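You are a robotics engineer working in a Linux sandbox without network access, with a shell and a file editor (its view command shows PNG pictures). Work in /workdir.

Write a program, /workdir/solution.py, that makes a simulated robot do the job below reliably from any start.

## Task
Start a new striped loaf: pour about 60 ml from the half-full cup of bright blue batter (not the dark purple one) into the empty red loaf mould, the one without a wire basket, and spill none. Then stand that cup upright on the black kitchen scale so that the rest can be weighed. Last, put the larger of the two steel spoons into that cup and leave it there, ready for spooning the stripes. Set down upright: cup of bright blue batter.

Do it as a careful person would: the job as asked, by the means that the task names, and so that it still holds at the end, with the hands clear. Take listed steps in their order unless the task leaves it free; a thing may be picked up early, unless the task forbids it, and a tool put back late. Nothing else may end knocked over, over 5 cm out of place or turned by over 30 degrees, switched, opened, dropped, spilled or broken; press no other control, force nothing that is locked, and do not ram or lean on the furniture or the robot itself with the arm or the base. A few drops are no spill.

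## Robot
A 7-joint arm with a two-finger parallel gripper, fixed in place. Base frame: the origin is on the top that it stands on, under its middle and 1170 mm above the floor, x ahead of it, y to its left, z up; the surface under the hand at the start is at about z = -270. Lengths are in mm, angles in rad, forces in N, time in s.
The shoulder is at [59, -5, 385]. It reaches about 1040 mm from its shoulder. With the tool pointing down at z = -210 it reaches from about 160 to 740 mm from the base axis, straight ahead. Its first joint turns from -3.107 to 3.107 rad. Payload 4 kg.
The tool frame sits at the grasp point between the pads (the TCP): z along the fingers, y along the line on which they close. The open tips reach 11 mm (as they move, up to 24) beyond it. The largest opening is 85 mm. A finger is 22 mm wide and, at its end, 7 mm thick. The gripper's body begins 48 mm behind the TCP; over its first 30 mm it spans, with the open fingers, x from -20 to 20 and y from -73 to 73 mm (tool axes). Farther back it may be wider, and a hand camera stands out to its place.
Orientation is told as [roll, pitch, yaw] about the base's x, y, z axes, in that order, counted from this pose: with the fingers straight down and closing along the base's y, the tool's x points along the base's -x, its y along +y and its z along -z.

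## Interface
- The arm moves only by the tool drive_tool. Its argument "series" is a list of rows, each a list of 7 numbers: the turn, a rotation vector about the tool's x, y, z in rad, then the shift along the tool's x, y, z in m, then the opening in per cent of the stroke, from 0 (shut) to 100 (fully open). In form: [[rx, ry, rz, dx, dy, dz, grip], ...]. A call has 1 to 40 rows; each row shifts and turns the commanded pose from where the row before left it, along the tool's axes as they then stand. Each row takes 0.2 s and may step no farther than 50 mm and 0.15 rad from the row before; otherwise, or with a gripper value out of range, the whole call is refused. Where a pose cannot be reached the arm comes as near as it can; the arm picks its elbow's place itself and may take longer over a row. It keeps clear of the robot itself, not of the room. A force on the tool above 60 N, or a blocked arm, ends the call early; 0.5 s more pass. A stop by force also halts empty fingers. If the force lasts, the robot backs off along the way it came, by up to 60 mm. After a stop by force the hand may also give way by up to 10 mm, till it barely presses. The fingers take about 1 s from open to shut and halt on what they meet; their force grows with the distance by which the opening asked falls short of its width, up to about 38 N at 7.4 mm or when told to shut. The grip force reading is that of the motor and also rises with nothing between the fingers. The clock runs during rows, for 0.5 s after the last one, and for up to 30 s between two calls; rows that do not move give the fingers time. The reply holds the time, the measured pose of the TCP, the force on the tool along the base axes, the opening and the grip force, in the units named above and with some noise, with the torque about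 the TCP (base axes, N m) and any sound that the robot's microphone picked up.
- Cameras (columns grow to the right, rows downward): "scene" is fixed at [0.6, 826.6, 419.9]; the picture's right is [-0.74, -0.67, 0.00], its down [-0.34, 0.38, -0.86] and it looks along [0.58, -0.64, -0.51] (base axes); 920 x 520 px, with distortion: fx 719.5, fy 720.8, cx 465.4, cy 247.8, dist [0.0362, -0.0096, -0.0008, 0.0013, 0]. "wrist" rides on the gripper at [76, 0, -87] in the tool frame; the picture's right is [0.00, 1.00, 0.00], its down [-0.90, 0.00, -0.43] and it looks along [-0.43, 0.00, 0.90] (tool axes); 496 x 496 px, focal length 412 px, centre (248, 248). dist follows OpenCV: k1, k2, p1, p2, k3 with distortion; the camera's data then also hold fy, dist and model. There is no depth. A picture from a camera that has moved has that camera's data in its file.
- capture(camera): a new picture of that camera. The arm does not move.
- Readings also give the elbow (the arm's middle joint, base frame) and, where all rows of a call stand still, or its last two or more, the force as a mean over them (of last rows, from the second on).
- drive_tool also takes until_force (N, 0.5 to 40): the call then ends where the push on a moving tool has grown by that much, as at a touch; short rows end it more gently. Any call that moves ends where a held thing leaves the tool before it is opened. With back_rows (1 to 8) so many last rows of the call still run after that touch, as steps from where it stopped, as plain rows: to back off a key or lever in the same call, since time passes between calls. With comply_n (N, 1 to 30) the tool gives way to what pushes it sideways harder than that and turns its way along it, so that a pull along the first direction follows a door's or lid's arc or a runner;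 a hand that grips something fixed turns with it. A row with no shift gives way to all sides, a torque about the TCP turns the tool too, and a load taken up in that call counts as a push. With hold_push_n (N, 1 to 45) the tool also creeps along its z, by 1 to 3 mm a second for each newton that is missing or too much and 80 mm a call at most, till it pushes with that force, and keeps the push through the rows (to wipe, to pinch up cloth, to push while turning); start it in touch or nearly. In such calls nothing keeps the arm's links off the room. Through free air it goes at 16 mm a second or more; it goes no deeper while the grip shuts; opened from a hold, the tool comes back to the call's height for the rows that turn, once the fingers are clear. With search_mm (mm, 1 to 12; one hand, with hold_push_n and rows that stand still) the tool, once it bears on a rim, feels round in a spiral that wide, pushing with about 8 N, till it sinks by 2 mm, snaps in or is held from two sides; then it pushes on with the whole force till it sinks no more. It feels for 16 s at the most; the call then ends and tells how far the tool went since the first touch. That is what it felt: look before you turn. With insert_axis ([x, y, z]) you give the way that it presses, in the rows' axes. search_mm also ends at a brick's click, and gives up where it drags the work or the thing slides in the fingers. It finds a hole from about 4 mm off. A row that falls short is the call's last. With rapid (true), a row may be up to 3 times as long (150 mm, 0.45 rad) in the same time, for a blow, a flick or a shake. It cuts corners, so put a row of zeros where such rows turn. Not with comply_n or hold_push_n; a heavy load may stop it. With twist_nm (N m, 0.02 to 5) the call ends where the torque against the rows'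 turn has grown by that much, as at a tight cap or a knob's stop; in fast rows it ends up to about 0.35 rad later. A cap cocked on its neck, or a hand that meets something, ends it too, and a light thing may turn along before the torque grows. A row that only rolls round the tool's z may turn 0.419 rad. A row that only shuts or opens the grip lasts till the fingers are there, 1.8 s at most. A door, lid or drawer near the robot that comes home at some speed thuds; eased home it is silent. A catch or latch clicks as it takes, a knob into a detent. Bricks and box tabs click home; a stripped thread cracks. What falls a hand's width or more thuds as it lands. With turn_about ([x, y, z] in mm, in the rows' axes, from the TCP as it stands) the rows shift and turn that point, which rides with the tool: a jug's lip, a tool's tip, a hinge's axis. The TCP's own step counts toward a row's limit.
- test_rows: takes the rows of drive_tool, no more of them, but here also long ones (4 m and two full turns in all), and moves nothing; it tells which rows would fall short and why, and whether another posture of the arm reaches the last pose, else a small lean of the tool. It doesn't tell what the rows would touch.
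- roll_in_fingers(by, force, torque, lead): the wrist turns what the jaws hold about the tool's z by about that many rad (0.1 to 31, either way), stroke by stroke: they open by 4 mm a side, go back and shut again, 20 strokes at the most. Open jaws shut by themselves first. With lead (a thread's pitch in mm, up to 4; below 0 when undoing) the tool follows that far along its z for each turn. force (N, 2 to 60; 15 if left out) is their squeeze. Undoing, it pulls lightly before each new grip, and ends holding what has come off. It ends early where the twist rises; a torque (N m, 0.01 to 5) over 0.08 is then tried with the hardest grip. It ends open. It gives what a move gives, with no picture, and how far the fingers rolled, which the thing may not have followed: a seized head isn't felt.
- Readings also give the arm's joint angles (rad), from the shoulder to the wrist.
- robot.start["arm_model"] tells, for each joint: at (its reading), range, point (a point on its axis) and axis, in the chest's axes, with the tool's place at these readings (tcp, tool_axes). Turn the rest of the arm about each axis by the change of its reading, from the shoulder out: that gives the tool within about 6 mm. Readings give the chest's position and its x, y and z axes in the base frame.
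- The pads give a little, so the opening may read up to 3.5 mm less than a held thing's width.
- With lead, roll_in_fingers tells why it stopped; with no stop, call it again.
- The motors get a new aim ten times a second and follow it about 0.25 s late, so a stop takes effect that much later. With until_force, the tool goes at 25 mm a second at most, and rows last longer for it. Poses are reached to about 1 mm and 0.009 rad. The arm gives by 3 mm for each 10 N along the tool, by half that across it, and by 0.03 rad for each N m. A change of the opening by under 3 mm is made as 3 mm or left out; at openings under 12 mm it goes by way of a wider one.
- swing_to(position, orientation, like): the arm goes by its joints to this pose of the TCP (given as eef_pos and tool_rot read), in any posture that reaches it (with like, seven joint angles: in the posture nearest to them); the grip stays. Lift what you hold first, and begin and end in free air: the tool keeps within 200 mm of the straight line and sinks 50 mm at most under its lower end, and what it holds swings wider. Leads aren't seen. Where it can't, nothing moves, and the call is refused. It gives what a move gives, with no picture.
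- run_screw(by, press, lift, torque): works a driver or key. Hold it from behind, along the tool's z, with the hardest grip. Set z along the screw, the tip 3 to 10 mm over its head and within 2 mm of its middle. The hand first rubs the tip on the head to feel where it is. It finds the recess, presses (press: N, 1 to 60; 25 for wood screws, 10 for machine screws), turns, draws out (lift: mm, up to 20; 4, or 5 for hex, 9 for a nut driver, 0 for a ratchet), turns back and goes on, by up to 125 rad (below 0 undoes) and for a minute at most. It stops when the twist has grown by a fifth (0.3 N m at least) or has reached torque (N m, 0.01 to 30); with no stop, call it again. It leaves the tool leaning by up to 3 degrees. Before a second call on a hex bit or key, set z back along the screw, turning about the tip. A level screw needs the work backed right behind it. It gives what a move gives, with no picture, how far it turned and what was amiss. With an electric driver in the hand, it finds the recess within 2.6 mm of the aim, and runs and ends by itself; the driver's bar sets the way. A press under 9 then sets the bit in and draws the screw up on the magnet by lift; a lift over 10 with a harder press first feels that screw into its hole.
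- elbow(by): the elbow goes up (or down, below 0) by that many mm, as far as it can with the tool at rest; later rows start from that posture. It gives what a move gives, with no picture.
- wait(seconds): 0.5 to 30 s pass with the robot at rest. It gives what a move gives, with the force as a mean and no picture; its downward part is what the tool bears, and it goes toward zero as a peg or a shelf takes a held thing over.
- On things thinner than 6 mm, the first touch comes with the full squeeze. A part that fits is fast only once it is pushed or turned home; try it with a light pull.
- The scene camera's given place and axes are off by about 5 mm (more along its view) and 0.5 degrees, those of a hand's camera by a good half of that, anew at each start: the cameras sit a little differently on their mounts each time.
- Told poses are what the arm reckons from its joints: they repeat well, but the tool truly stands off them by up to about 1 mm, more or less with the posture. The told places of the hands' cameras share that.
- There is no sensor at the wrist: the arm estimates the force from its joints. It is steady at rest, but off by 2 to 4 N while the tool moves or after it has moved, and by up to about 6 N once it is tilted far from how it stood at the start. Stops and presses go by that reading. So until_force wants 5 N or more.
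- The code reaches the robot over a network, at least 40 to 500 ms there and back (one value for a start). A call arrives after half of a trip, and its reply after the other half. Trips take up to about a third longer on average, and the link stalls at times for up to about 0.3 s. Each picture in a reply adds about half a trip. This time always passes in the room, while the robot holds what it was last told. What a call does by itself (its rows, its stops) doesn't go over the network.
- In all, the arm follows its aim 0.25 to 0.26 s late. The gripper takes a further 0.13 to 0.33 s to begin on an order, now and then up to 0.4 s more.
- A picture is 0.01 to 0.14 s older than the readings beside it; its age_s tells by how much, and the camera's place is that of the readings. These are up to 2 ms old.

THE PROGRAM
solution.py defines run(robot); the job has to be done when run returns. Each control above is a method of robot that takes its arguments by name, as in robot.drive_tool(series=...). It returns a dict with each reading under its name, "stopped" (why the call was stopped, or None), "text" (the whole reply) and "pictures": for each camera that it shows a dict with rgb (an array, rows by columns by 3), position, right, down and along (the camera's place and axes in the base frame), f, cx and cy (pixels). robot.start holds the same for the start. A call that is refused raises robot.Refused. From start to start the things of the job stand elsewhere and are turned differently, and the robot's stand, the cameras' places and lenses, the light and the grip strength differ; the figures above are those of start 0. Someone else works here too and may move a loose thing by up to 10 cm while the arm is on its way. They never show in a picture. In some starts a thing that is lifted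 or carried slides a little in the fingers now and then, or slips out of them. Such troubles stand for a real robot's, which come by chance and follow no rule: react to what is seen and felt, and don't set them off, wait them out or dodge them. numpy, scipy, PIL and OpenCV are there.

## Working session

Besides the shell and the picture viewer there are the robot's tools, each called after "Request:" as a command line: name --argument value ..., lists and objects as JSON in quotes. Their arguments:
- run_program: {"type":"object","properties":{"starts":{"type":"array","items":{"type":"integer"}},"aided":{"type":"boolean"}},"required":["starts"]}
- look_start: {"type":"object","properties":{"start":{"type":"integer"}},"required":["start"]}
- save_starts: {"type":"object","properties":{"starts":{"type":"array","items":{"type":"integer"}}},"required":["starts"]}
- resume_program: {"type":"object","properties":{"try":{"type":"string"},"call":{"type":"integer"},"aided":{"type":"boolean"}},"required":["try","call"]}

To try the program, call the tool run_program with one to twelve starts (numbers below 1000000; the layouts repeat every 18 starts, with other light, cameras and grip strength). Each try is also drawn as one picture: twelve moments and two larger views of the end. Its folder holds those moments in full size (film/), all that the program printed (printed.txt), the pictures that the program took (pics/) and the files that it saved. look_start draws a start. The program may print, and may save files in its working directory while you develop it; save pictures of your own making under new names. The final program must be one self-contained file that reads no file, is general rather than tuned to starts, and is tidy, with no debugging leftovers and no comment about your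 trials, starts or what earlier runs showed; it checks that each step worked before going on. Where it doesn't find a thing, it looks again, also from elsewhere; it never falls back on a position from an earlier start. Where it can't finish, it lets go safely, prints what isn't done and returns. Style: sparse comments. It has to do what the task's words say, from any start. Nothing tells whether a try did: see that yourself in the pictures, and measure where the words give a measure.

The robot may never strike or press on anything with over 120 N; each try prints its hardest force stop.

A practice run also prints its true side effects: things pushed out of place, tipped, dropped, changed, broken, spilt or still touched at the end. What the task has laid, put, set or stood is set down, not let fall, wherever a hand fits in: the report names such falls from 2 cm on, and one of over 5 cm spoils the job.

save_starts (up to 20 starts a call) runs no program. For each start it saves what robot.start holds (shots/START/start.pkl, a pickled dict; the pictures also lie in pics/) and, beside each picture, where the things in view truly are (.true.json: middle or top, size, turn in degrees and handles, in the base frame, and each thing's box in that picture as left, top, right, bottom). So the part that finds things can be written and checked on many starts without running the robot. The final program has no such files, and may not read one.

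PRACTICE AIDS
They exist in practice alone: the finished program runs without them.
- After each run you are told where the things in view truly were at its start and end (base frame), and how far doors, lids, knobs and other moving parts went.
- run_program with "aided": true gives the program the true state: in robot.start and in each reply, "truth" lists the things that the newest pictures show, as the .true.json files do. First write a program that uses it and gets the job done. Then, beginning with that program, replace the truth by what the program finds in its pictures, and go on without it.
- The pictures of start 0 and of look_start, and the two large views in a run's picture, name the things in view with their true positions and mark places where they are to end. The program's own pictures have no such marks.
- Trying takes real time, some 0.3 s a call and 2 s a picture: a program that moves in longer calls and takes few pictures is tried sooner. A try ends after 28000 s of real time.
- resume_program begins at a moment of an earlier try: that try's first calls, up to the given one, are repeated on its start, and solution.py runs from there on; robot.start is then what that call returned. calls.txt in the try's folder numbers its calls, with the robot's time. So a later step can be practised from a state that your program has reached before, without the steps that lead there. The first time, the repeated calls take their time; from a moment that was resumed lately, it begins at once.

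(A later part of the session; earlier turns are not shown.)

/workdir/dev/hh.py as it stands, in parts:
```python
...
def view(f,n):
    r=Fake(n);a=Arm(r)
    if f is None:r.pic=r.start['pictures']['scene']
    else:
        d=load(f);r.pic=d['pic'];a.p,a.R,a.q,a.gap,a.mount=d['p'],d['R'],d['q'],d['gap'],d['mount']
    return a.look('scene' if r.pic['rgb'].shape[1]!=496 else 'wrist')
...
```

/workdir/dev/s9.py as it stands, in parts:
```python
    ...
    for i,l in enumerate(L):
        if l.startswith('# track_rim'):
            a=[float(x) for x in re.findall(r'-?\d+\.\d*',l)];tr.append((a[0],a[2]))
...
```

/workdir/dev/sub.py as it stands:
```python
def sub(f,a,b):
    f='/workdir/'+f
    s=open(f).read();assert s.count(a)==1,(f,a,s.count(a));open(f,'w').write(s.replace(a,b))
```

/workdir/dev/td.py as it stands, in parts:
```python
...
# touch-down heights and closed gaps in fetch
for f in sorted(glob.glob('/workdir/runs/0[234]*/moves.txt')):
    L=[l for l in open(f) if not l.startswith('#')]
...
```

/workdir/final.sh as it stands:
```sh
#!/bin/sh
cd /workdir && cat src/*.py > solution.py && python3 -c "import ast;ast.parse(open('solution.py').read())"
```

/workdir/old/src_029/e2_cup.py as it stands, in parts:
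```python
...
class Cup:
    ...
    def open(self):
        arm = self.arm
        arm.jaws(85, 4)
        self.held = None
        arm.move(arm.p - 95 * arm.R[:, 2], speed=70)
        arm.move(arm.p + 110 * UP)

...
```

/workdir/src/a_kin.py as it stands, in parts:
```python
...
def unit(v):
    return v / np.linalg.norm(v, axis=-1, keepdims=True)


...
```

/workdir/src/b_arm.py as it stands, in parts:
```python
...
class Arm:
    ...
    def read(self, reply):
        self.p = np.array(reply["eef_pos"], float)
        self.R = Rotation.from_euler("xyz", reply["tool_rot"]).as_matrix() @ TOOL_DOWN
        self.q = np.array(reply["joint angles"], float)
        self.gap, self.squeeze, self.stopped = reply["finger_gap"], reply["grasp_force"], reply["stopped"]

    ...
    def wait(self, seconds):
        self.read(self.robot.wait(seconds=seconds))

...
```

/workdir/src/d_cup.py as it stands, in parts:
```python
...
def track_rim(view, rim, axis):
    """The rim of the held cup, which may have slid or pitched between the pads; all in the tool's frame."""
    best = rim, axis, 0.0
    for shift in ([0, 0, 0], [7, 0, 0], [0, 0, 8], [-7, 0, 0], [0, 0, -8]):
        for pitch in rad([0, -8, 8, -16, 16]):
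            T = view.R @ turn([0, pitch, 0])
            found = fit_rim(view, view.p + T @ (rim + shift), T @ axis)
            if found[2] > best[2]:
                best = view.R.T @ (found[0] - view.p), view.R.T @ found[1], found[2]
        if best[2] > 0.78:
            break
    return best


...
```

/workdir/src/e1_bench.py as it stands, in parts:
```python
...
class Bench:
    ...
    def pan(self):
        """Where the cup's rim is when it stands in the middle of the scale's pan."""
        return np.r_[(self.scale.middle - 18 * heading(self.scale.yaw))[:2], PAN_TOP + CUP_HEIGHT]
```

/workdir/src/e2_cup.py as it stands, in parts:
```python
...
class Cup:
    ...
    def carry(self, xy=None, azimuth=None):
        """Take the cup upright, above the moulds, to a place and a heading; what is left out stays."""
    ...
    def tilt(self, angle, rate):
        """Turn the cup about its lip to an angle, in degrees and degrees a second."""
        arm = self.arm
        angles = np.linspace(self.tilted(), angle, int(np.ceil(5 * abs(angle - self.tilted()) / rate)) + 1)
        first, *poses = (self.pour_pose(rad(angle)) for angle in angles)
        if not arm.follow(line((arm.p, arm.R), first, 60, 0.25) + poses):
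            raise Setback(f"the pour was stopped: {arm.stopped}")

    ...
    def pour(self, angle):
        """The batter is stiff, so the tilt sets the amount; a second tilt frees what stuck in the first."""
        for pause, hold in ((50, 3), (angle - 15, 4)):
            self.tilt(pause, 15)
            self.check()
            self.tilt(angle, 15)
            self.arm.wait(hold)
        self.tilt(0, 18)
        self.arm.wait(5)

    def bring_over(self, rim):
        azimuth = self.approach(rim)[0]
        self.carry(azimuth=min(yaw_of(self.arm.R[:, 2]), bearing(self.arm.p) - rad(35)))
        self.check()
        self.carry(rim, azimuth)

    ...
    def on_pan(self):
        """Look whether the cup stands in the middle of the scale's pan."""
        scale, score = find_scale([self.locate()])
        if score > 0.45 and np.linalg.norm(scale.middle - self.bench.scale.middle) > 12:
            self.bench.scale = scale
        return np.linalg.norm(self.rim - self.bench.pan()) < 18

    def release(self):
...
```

View /tmp/m.png

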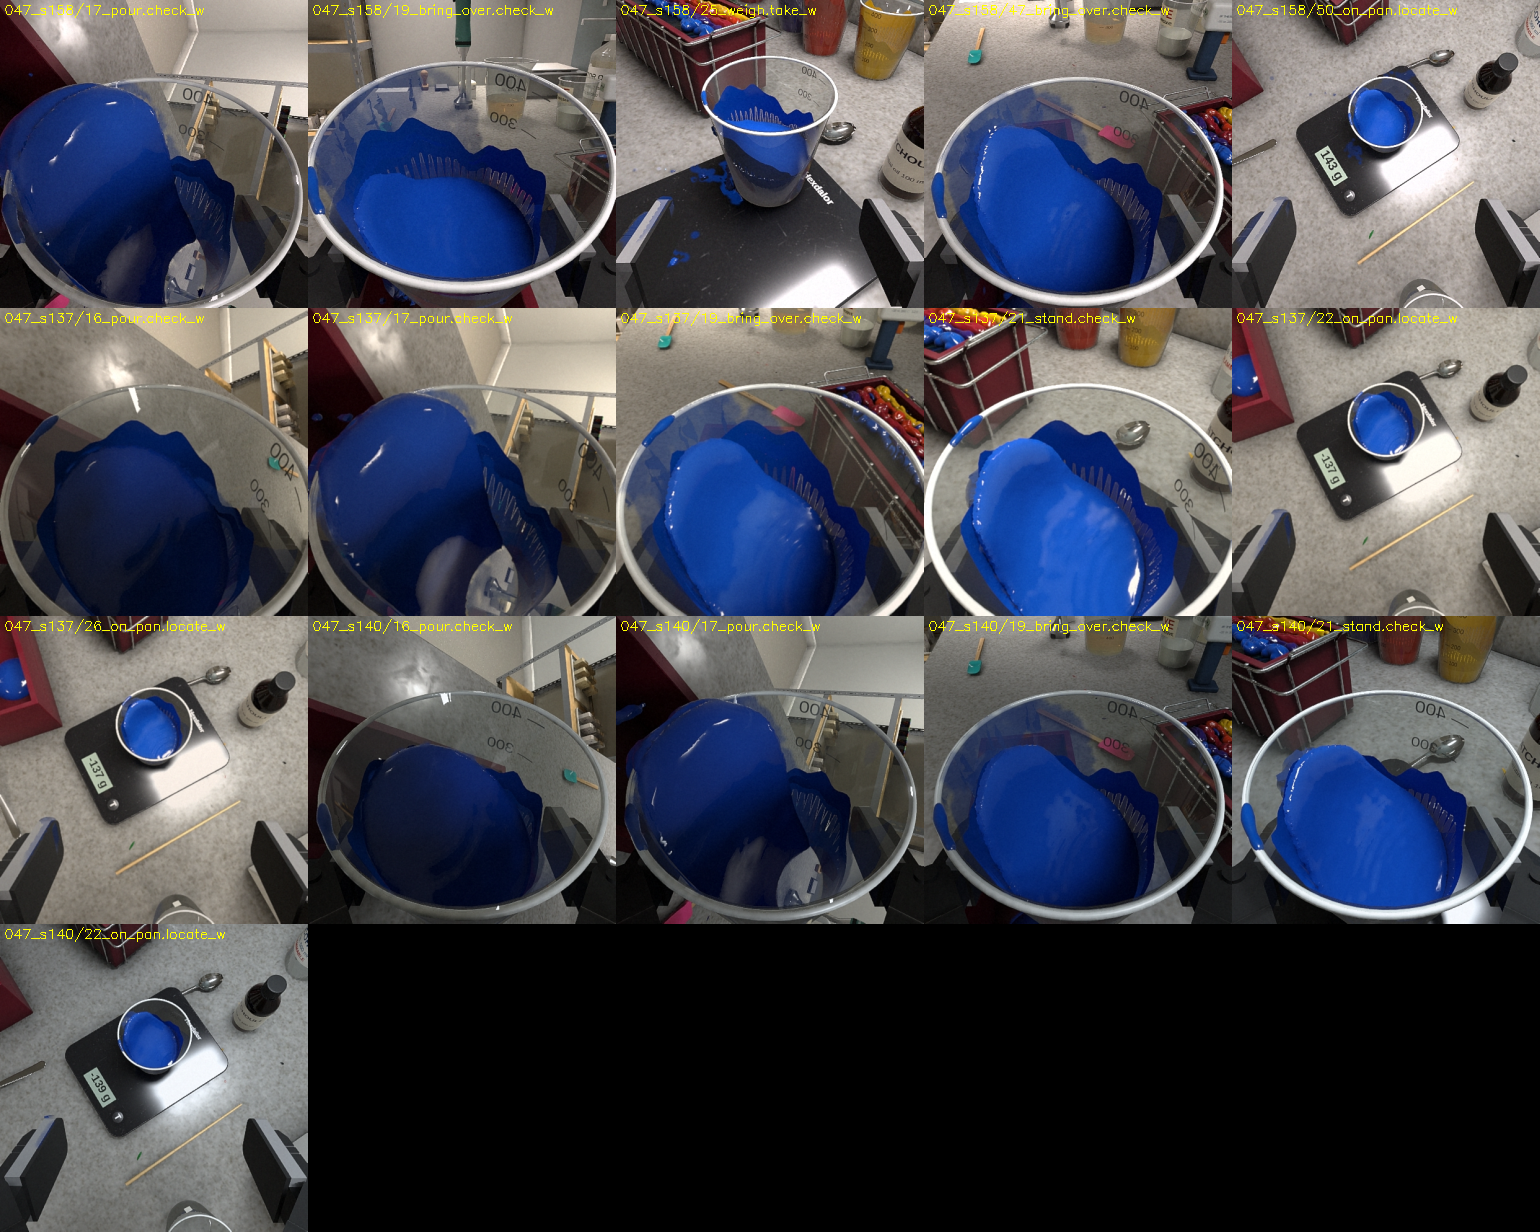

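```bash
cd /workdir; python3 - <<'E'
import glob,re,numpy as np
D=[]
for f in sorted(glob.glob('runs/0[234]*/moves.txt')):
    prev=None
    for l in open(f):
        if l.startswith('# track_rim'):
            x=np.array([float(t) for t in re.findall(r'-?\d+\.?\d*(?:e-?\d+)?',l)])
            if len(x)<7:continue
            if x[6]>.7:
                if prev is not None:D.append((round(np.linalg.norm(x[:3]-prev[:3]),1),round(x[1],1),x[6],f[5:17]))
                prev=x
        if 'take.jaws' in l:prev=None
print(len(D),sorted(D)[-8:]);print(sorted(abs(d[1]) for d in D)[-5:])
exec(open('dev/sub.py').read())
sub('src/d_cup.py','''            if found[2] > best[2]:
                best = view.R.T @ (found[0] - view.p), view.R.T @ found[1], found[2]
''','''            middle = view.R.T @ (found[0] - view.p)
            if found[2] > best[2] and np.linalg.norm(middle - rim) < 22 and abs(middle[1]) < 5:
                best = middle, view.R.T @ found[1], found[2]
''')
sub('src/e2_cup.py','''            self.arm.wait(hold)
        self.tilt(0, 18)
        self.arm.wait(5)
''','''            self.arm.wait(hold)
        self.drain()

    def drain(self):
        """Right the cup and let its lip drip off over the mould."""
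        self.tilt(0, 18)
        self.carry()
        self.arm.wait(5)
''')
sub('src/e2_cup.py','''            self.tilt(0, 18)
            self.arm.wait(5)
        self.bring_over''','''            self.drain()
        self.bring_over''')
sub('src/e2_cup.py',"Look whether the cup stands in the middle of the scale's pan.","Look whether the cup stands wholly on the scale's pan.")
sub('src/e2_cup.py',"        return np.linalg.norm(self.rim - self.bench.pan()) < 18\n",
"        return (np.abs((self.rim - self.bench.pan()) @ self.bench.scale.axes) < [32, 32, 10]).all()\n")
E
cat > /tmp/t4.py <<'E'
exec(open('/workdir/dev/hh.py').read())
for f in ('17_pour.check_w','19_bring_over.check_w','16_pour.check_w','45_pour.check_w'):
    t=time.process_time();print(f,track_rim(view(f'runs/047_start158/{f}.pkl',0),np.array([41.36,-.46,-9.86]),unit(np.array([.93,-.01,-.38]))),round(time.process_time()-t,1))
E
python3 /tmp/t4.py
```

```text
364 [(np.float64(6.9), np.float64(0.3), np.float64(0.96), '020_start13/'), (np.float64(7.7), np.float64(-0.4), np.float64(0.97), '024_start43/'), (np.float64(7.8), np.float64(0.3), np.float64(0.92), '025_start46/'), (np.float64(7.9), np.float64(0.5), np.float64(0.83), '025_start40/'), (np.float64(10.0), np.float64(0.1), np.float64(0.96), '021_start13/'), (np.float64(10.6), np.float64(-0.1), np.float64(0.81), '025_start40/'), (np.float64(10.7), np.float64(-0.4), np.float64(0.78), '025_start36/'), (np.float64(48.0), np.float64(-8.6), np.float64(0.83), '047_start158')]
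[np.float64(1.6), np.float64(1.8), np.float64(2.1), np.float64(2.1), np.float64(8.6)]
17_pour.check_w (array([ 39.96,  -0.29, -12.55]), array([ 0.91, -0.  , -0.42]), np.float64(0.58)) 2.0
19_bring_over.check_w (array([48.32, -0.03, -9.71]), array([ 0.93,  0.01, -0.36]), np.float64(0.7516778523489933)) 2.1
16_pour.check_w (array([41.31, -0.49, -9.83]), array([ 0.93, -0.01, -0.38]), np.float64(0.7379310344827587)) 1.4
45_pour.check_w (array([41.65,  0.89, -6.07]), array([ 0.94,  0.03, -0.35]), np.float64(0.6906474820143885)) 1.5
```

```bash
cd /workdir && cat final.sh && ./final.sh && md5sum solution.py && wc -l solution.py && awk 'length>120' solution.py | head; grep -n "note(" solution.py | head; python3 -m pyflakes solution.py 2>&1 | head
```

```text
#!/bin/sh
cd /workdir && cat src/*.py > solution.py && python3 -c "import ast;ast.parse(open('solution.py').read())"
7b7edf416cffb6fb8d3cf74bfc9cbbb0  solution.py
1246 solution.py
python3.13: No module named pyflakes
```

```bash
cd /workdir && diff old/solution_046.py <(cat src/*.py)
```

```text
570,571c570,572
<             if found[2] > best[2]:
<                 best = view.R.T @ (found[0] - view.p), view.R.T @ found[1], found[2]
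---
>             middle = view.R.T @ (found[0] - view.p)
>             if found[2] > best[2] and np.linalg.norm(middle - rim) < 22 and abs(middle[1]) < 5:
>                 best = middle, view.R.T @ found[1], found[2]
871a873,876
>         self.drain()
> 
>     def drain(self):
>         """Right the cup and let its lip drip off over the mould."""
872a878
>         self.carry()
904c910
<         """Look whether the cup stands in the middle of the scale's pan."""
---
>         """Look whether the cup stands wholly on the scale's pan."""
908c914
<         return np.linalg.norm(self.rim - self.bench.pan()) < 18
---
>         return (np.abs((self.rim - self.bench.pan()) @ self.bench.scale.axes) < [32, 32, 10]).all()
922,923c928
<             self.tilt(0, 18)
<             self.arm.wait(5)
---
>             self.drain()
```

```bash
cd /workdir && cp solution.py old/solution_048.py && sed -n 1,420p solution.py
```

```text
"""Pour 60 ml of blue batter into the empty mould, stand the cup on the scale, put the large spoon in it."""
from contextlib import suppress
from functools import cache
from itertools import product

import cv2
import numpy as np
from scipy.ndimage import map_coordinates
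from scipy.optimize import least_squares, minimize
from scipy.spatial.transform import Rotation

rad = np.radians
UP = np.array([0.0, 0.0, 1.0])
TOOL_DOWN = np.diag([-1.0, 1.0, -1.0])
COUNTER = -270.0
MOULD_TOP, PAN_TOP = COUNTER + 95, COUNTER + 19


class Trouble(Exception):
    """A step that cannot be completed."""


class Setback(Trouble):
    """A step that went wrong and is worth another try."""


def unit(v):
    return v / np.linalg.norm(v, axis=-1, keepdims=True)


def turn(vector):
    return Rotation.from_rotvec(vector).as_matrix()


def turn_between(a, b):
    return Rotation.from_matrix(b @ a.T).as_rotvec()


def heading(azimuth):
    return np.array([np.cos(azimuth), np.sin(azimuth), 0.0])


def yaw_of(vector):
    return np.arctan2(vector[1], vector[0])


def wrap(angle):
    return (angle + np.pi) % (2 * np.pi) - np.pi


def bearing(point):
    return np.arctan2(point[1], point[0] - 60)


def aim(azimuth, dip, roll=0.0):
    """Tool axes with the fingers dipping below the heading and, unrolled, the camera on top."""
    z = np.cos(dip) * heading(azimuth) - np.sin(dip) * UP
    x = np.sin(dip) * heading(azimuth) + np.cos(dip) * UP
    return np.column_stack([x, np.cross(z, x), z]) @ turn([0, 0, roll])


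def line(start, goal, speed, spin):
    """Poses 0.2 s apart on a straight line, eased at both ends."""
    shift, twist = goal[0] - start[0], turn_between(start[1], goal[1])
    count = int(np.ceil(7.5 * max(np.linalg.norm(shift) / speed, np.linalg.norm(twist) / spin, 0.1)))
    u = np.arange(1, count + 1) / count
    return [(start[0] + k * shift, turn(k * twist) @ start[1]) for k in u * u * (3 - 2 * u)]


class Kinematics:
    def __init__(self, start):
        model = start["arm_model"]
        chest, origin = np.array(start["chest axes"]).T, np.array(start["chest position"])
        self.at = np.array(model["at"])
        self.low, self.high = np.array(model["range"]).T
        self.points = np.array(model["point"]) @ chest.T + origin
        self.axes = unit(np.array(model["axis"]) @ chest.T)
        self.tcp = chest @ model["tcp"] + origin
        self.tool = Rotation.from_matrix(chest @ np.array(model["tool_axes"]).T).as_matrix()
        tcp, tool, points, axes = self.forward(np.zeros(7))
        self.shoulder = np.array([*points[0, :2], points[1, 2]])
        self.upper, self.fore, self.hand = np.diff([points[1, 2], points[3, 2], points[5, 2], tcp[2]])
        self.wrist_signs = np.sign(np.diag(axes[4:] @ tool[:, [2, 1, 2]]))

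    def forward(self, q):
        """TCP, tool axes, and a point on and the direction of each joint's axis."""
        R, shift = np.eye(3), np.zeros(3)
        points, axes = np.zeros((7, 3)), np.zeros((7, 3))
        for i, step in enumerate(turn(self.axes * (q - self.at)[:, None])):
            points[i], axes[i] = R @ self.points[i] + shift, R @ self.axes[i]
            R = R @ step
            shift = points[i] - R @ self.points[i]
        return R @ self.tcp + shift, R @ self.tool, points, axes

    def solve(self, p, R, q):
        """The joint angles nearest to q that reach the pose, or None."""
        low, high = self.low + 0.04, self.high - 0.04
        for _ in range(25):
            tcp, tool, points, axes = self.forward(q)
            error = np.r_[(p - tcp) / 400, turn_between(tool, R)]
            if np.abs(error).max() < 1e-3:
                return q
            J = np.vstack([np.cross(axes, tcp - points).T / 400, axes.T])
            for _ in range(2):
                step = J.T @ np.linalg.solve(J @ J.T + 5e-4 * np.eye(6), error)
                J[:, ((q <= low) & (step < 0)) | ((q >= high) & (step > 0))] = 0
            q = np.clip(q + step * min(1, 0.3 / (np.abs(step).max() + 1e-9)), low, high)
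        return None

    def mirror(self, q):
        """The same posture with the shoulder turned the way it was at the start."""
        return np.r_[wrap(q[0] + np.pi), -q[1], wrap(q[2] + np.pi), q[3:]] if self.at[1] < 0 else q

    def postures(self, p, R, swivel):
        """Both wrist solutions with the elbow swung out of the vertical plane by the swivel angle."""
        reach = p - self.hand * R[:, 2] - self.shoulder
        span, way = np.linalg.norm(reach), unit(reach)
        if span > self.upper + self.fore - 4:
            return []
        along = (span ** 2 + self.upper ** 2 - self.fore ** 2) / (2 * span)
        out = turn(-swivel * way) @ unit(UP - way * way[2])
        elbow = along * way + np.sqrt(max(self.upper ** 2 - along ** 2, 0)) * out
        q = np.zeros(7)
        q[:2] = np.arctan2(elbow[1], elbow[0]), np.arccos(elbow[2] / self.upper)
        fore = (turn(q[0] * UP) @ turn([0, q[1], 0])).T @ unit(reach - elbow)
        q[2:4] = -np.arctan2(fore[1], fore[0]), np.arccos(fore[2])
        q = self.mirror(q)
        rest = self.forward(q)[1].T @ R
        first, last = np.arctan2(rest[1, 2], rest[0, 2]), np.arctan2(rest[2, 1], -rest[2, 0])
        bend = np.arccos(np.clip(rest[2, 2], -1, 1))
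        found = []
        for wrist in ((first, bend, last), (first + np.pi, -bend, last + np.pi)):
            guess = np.r_[q[:4], wrap(np.array(wrist)) * self.wrist_signs]
            if self.margin(guess) > 0:
                found.append(self.solve(p, R, guess))
        return [q for q in found if q is not None]

    def margin(self, q):
        return np.minimum(q - self.low, self.high - q).min()


class Box:
    """An upright box: middle, half sizes, the heading of its first side and the radius of its corners."""

    def __init__(self, middle, half, yaw=0.0, corner=0.0):
        self.middle, self.half, self.yaw, self.corner = np.array(middle, float), np.array(half, float), yaw, corner
        self.axes = turn(yaw * UP)

    @classmethod
    def between(cls, low, high):
        return cls(np.add(high, low) / 2, np.subtract(high, low) / 2)

    def distance(self, points):
        beyond = np.abs((points - self.middle) @ self.axes) - self.half
        aside = np.linalg.norm(np.maximum(beyond[..., :2] + self.corner, 0), axis=-1) - self.corner
        return np.hypot(np.maximum(aside, 0), np.maximum(beyond[..., 2], 0))

    def corners(self):
        return self.middle + (np.mgrid[-1:2:2, -1:2:2, -1:2:2].reshape(3, -1).T * self.half) @ self.axes.T


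LAMP = Box.between([210, -215, 555], [515, 255, 1500])
KEEP_OUT = [LAMP,
            Box.between([-500, -400, COUNTER], [195, 210, 10]),
            Box.between([195, -400, COUNTER], [1200, -45, -40]),
            Box.between([515, -45, COUNTER], [1200, 215, -155]),
            Box.between([-500, -400, -1200], [1500, 660, COUNTER])]
CROWDED = Box.between([-500, -400, COUNTER], [1500, 660, -140])
CAMERA = np.array([76.0, 0.0, -87.0])
HAND = np.array([[0, 0, z, 47] for z in (-309, -260, -210, -160)] + [[0, 0, -105, 41]]
                + [[76, y, -102, 19] for y in (-30, 0, 30)] + [[0, y, -62, 20] for y in (-50, 50)], float)


class Arm:
    def __init__(self, robot):
        self.robot = robot
        self.kin = Kinematics(robot.start)
        self.opening, self.mount = 85.0, np.zeros(3)
        self.read(robot.start)

    def read(self, reply):
        self.p = np.array(reply["eef_pos"], float)
        self.R = Rotation.from_euler("xyz", reply["tool_rot"]).as_matrix() @ TOOL_DOWN
        self.q = np.array(reply["joint angles"], float)
        self.gap, self.squeeze, self.stopped = reply["finger_gap"], reply["grasp_force"], reply["stopped"]

    def rows(self, poses):
        p, R, series = self.p, self.R, []
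        for p_next, R_next in poses:
            step = np.r_[R.T @ turn_between(R, R_next), R.T @ (p_next - p) / 1000, self.opening / 0.85]
            series.append(np.minimum(step, 100).tolist())
            p, R = p_next, R_next
        return series

    def follow(self, poses, **stops):
        """Drive through the poses; False if the arm was stopped on the way."""
        for first in range(0, len(poses), 40):
            self.read(self.robot.drive_tool(series=self.rows(poses[first:first + 40]), **stops))
            if self.stopped:
                return False
        return True

    def move(self, p, R=None, speed=150, spin=0.5, **stops):
        goal = (np.array(p, float), self.R if R is None else R)
        return self.follow(line((self.p, self.R), goal, speed, spin), **stops)

    def glide(self, p, R=None, **how):
        if not self.move(p, R, **how):
            raise Setback(f"the arm was stopped: {self.stopped}")

    def jaws(self, opening, rows=2):
        self.opening = float(np.clip(opening, 0, 85))
        self.follow([(self.p, self.R)] * rows)

    def raise_elbow(self):
        self.read(self.robot.elbow(by=150))

    def wait(self, seconds):
        self.read(self.robot.wait(seconds=seconds))

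    def look(self, camera="wrist"):
        view = View(self.robot.capture(camera=camera)["pictures"][camera], self.p, self.R)
        if camera == "wrist":
            view.origin = self.p + self.R @ CAMERA + self.mount @ view.axes
            inner, tip = self.gap / 2 - 1, 27 - 0.15 * self.gap
            finger = np.array([[x, y, z] for x in (-13, 13)
                               for y, z in ((inner, tip), (inner + 12, tip), (inner, -60), (inner + 36, -45))])
            for side in (-1, 1):
                view.hide(self.p + (finger * [1, side, 1]) @ self.R.T)
        else:
            for point, radius in zip(*self.body(self.q)):
                view.hide(point + 1.3 * radius * ring(unit(point - view.origin), np.linspace(0, 6, 12)))
        return view

    def body(self, q, opening=85):
        """Balls that stand for the links, the hand, its camera and its fingers."""
        p, R, joints, _ = self.kin.forward(q)
        hand = np.vstack([HAND, [[0, side * (opening / 2 + out), z, 14]
                                 for side in (-1, 1) for out, z in ((5, 0), (15, -28))]])
        links = np.vstack([np.linspace(joints[1], joints[3], 6), np.linspace(joints[3], joints[5], 5)])
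        return np.vstack([links, p + hand[:, :3] @ R.T]), np.r_[np.full(11, 55.0), hand[:, 3]]

    def clearance(self, q, boxes=(), opening=85):
        points, radii = self.body(q, opening)
        return min((box.distance(points) - radii).min() for box in (*KEEP_OUT, *boxes))

    def rehearse(self, q, poses, boxes=(), opening=85):
        """The posture after straight moves from q through the poses; None if they are out of reach or touch a box."""
        last = self.kin.forward(q)[:2]
        for pose in poses:
            for step in line(last, pose, 350, 1.2):
                q = self.kin.solve(*step, q)
                if q is None or abs(q[5]) > 1.9 or q[3] < 0.15 or self.clearance(q, boxes, opening) < 0:
                    return None
            last = pose
        return q

    def postures(self, p, R, boxes=()):
        """Postures that reach the pose without touching anything, the most comfortable first."""
        found = []
        for swivel in (0.1, 0.3, 0.55, 0.85, -0.2):
            for q in self.kin.postures(p, R, swivel):
                if abs(q[5]) < 1.85 and self.clearance(q, boxes) > 3:
                    strain = abs(swivel - 0.1) + 3 * max(0.35 - self.kin.margin(q), 0) + 2 * max(0.3 - abs(q[5]), 0)
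                    found.append((strain + 0.1 * np.abs(q - self.q).sum(), q))
        return [q for _, q in sorted(found, key=lambda f: f[0])]

    def swing(self, goal):
        """Go by the joints, in pieces short enough for the arm to take the straight way."""
        for q in np.linspace(self.q, goal, int(np.abs(goal - self.q).max() / 0.9) + 2)[1:]:
            p, R = self.kin.forward(q)[:2]
            angles = Rotation.from_matrix(R @ TOOL_DOWN).as_euler("xyz")
            try:
                self.read(self.robot.swing_to(position=p.tolist(), orientation=angles.tolist(), like=q.tolist()))
            except self.robot.Refused:
                self.move(p, R)
            if self.stopped:
                raise Setback(f"the arm was stopped: {self.stopped}")

    def hub(self, q):
        """A posture clear of everything, with the wrist as in q."""
        return self.kin.mirror(np.r_[1.6, 1.4, 0.4, 0.7, q[4:]])

    def go(self, goal):
        """Swing to a posture over the things on the counter, by way of the hub if need be."""
        for route in ([goal], [self.hub(self.q), goal], [self.hub(goal), goal],
                      [self.hub(self.q), self.hub(goal), goal]):
            way = np.vstack([np.linspace(a, b, 16) for a, b in zip([self.q] + route, route)])
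            room = [self.clearance(q, [CROWDED]) for q in way]
            if min(room) >= min(25, room[0] - 5, room[-1] - 5):
                break
        for q in route:
            self.swing(q)

    def peer(self, target, azimuth, distance):
        """Look down at a place with the hand camera; None if no posture does that."""
        for dip, turned in ((55, 0), (45, 0), (55, -0.5), (45, 0.5)):
            R = aim(azimuth + turned, rad(dip))
            found = self.postures(target - R @ (CAMERA + distance * np.array([-0.33, 0, 0.94])), R, [CROWDED])
            if found:
                self.go(found[0])
                return self.look()
        return None

    def get_ready(self):
        """Turn the elbow out from under or beside the lamp, and see how the hand camera sits."""
        first = self.look()
        if self.kin.forward(self.q)[2][3, 1] < 170 and abs(self.q[1]) > 1.2:
            self.swing(np.r_[self.q[0], np.sign(self.q[1]) * 1.46, self.q[2:]])
        hub = self.hub(self.q)
        self.swing(np.r_[hub[0], self.q[1:]])
        self.swing(hub)
        self.mount = find_mount([self.look(), first])


CELL = 2.0
GRID = np.stack(np.meshgrid(np.arange(0, 1050, CELL), np.arange(-50, 750, CELL)), -1)


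def at_height(xy, z):
    return np.concatenate([xy, np.full_like(xy[..., :1], z)], -1)


def balanced(rgb):
    """The picture without its colour cast."""
    grey = rgb.mean(2)
    plain = (np.ptp(rgb, axis=2) < 0.33 * grey) & (grey > 30) & (grey < 220)
    return np.minimum(rgb / np.median(rgb[plain] / grey[plain, None], 0), 255) if plain.any() else rgb


class View:
    """A picture with its camera; what the hand hides of it is masked."""

    def __init__(self, picture, p, R):
        self.rgb = balanced(cv2.GaussianBlur(picture["rgb"].astype(np.float32), (0, 0), 0.7))
        self.shades = cv2.split(np.log(self.rgb + 15))
        self.axes = np.array([picture["right"], picture["down"], picture["along"]], float)
        self.origin = np.array(picture["position"], float)
        self.focal = np.array([picture["f"], picture.get("fy", picture["f"])])
        self.centre = np.array([picture["cx"], picture["cy"]]) - 0.5
        self.dist = picture.get("dist")
        self.p, self.R = p, R
        self.clear = np.ones(self.rgb.shape[:2], np.float32)

    def pixels(self, points):
        local = (points - self.origin) @ self.axes.T
        flat = np.clip(local[..., :2] / np.maximum(local[..., 2:], 1), -3, 3)
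        if self.dist is not None:
            r2 = np.minimum((flat ** 2).sum(-1, keepdims=True), 1.2)
            flat = flat * (1 + self.dist[0] * r2 + self.dist[1] * r2 ** 2)
        return self.focal * flat + self.centre

    def rays(self, pixels):
        flat = (pixels - self.centre) / self.focal
        return np.concatenate([flat, np.ones_like(flat[..., :1])], -1) @ self.axes

    def silhouette(self, points):
        hull = cv2.convexHull(self.pixels(points).astype(np.int32))
        return cv2.fillConvexPoly(np.zeros_like(self.clear), hull, 1)

    def hide(self, points):
        self.clear *= 1 - self.silhouette(points)

    def sample(self, image, points):
        return pick(image, self.pixels(points))

    def map(self, image, z):
        """The image as it would lie on the level plane z; zero where unseen."""
        return cv2.remap(image * self.clear, self.pixels(at_height(GRID, z)).astype(np.float32), None, cv2.INTER_LINEAR)

    def redness(self):
        r, g, b = cv2.split(cv2.GaussianBlur(self.rgb, (0, 0), 1))
        return np.clip((np.minimum(r - g, 2 * (r - b)) / (r + 8) - 0.14) * 16, -1, 1)

    def blueness(self):
        r, g, b = cv2.split(self.rgb)
        return np.clip(np.minimum((b - np.maximum(r, g)) / (b + 20) - 0.25, (g - r) / (b + 20) - 0.08) * 15, -1, 1)

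    def darkness(self):
        dark = np.clip((0.62 - self.rgb.mean(2) / self.counter_grey()) * 8, -1, 1)
        return np.where(self.glare() | (self.redness() > 0) | (self.blueness() > 0), -1e-3, dark).astype(np.float32)

    def counter_grey(self):
        """Brightness of the bare counter."""
        grey = self.rgb.mean(2)
        plain = (np.ptp(self.rgb, axis=2) < 0.15 * grey) & (self.clear > 0)
        return np.percentile(grey[plain], 60) if plain.any() else 128.0

    def glare(self):
        return self.rgb.min(2) > min(1.3 * self.counter_grey(), 215)


def ring(axis, angles):
    """Unit vectors round an axis."""
    first = unit(np.cross([0.6, 0.8, 0.0], axis))
    return np.cos(angles)[:, None] * first + np.sin(angles)[:, None] * np.cross(axis, first)


def pick(image, pixels):
    return map_coordinates(image, [pixels[..., 1], pixels[..., 0]], order=1)


def find_mount(views):
    """Offset of the hand camera from its told place, from the outline of the open fingers."""
    view = views[0]
    light = np.log(np.max([v.rgb.mean(2) for v in views], 0) + 20)
    outline = np.vstack([np.linspace([6, 0, 11], [-5, 0, 11], 8), np.linspace([-11, 0, 2], [-11, 0, -16], 8)])
    free, pad = (np.vstack([outline + [0, side * y, 0] for side in (-1, 1)]) @ view.R.T + view.p for y in (42.4, 43.2))

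    def contrast(offsets):
        shift = (offsets @ view.axes)[..., None, :]
        return (view.sample(light, free - shift) - view.sample(light, pad - shift)).mean(-1)

    offsets = np.mgrid[-8:8.1:0.5, -9:9.1:0.75, -20:20.1:1].reshape(3, -1).T
    return minimize(lambda x: -contrast(x), offsets[contrast(offsets).argmax()], method="Nelder-Mead").x


def match(maps, parts, reach, yaws):
    """Place, heading and score where the parts of a shape, each on its own map, fit best."""
    x, y = np.meshgrid(*[np.arange(-(reach // CELL), reach // CELL + 1) * CELL] * 2)
```

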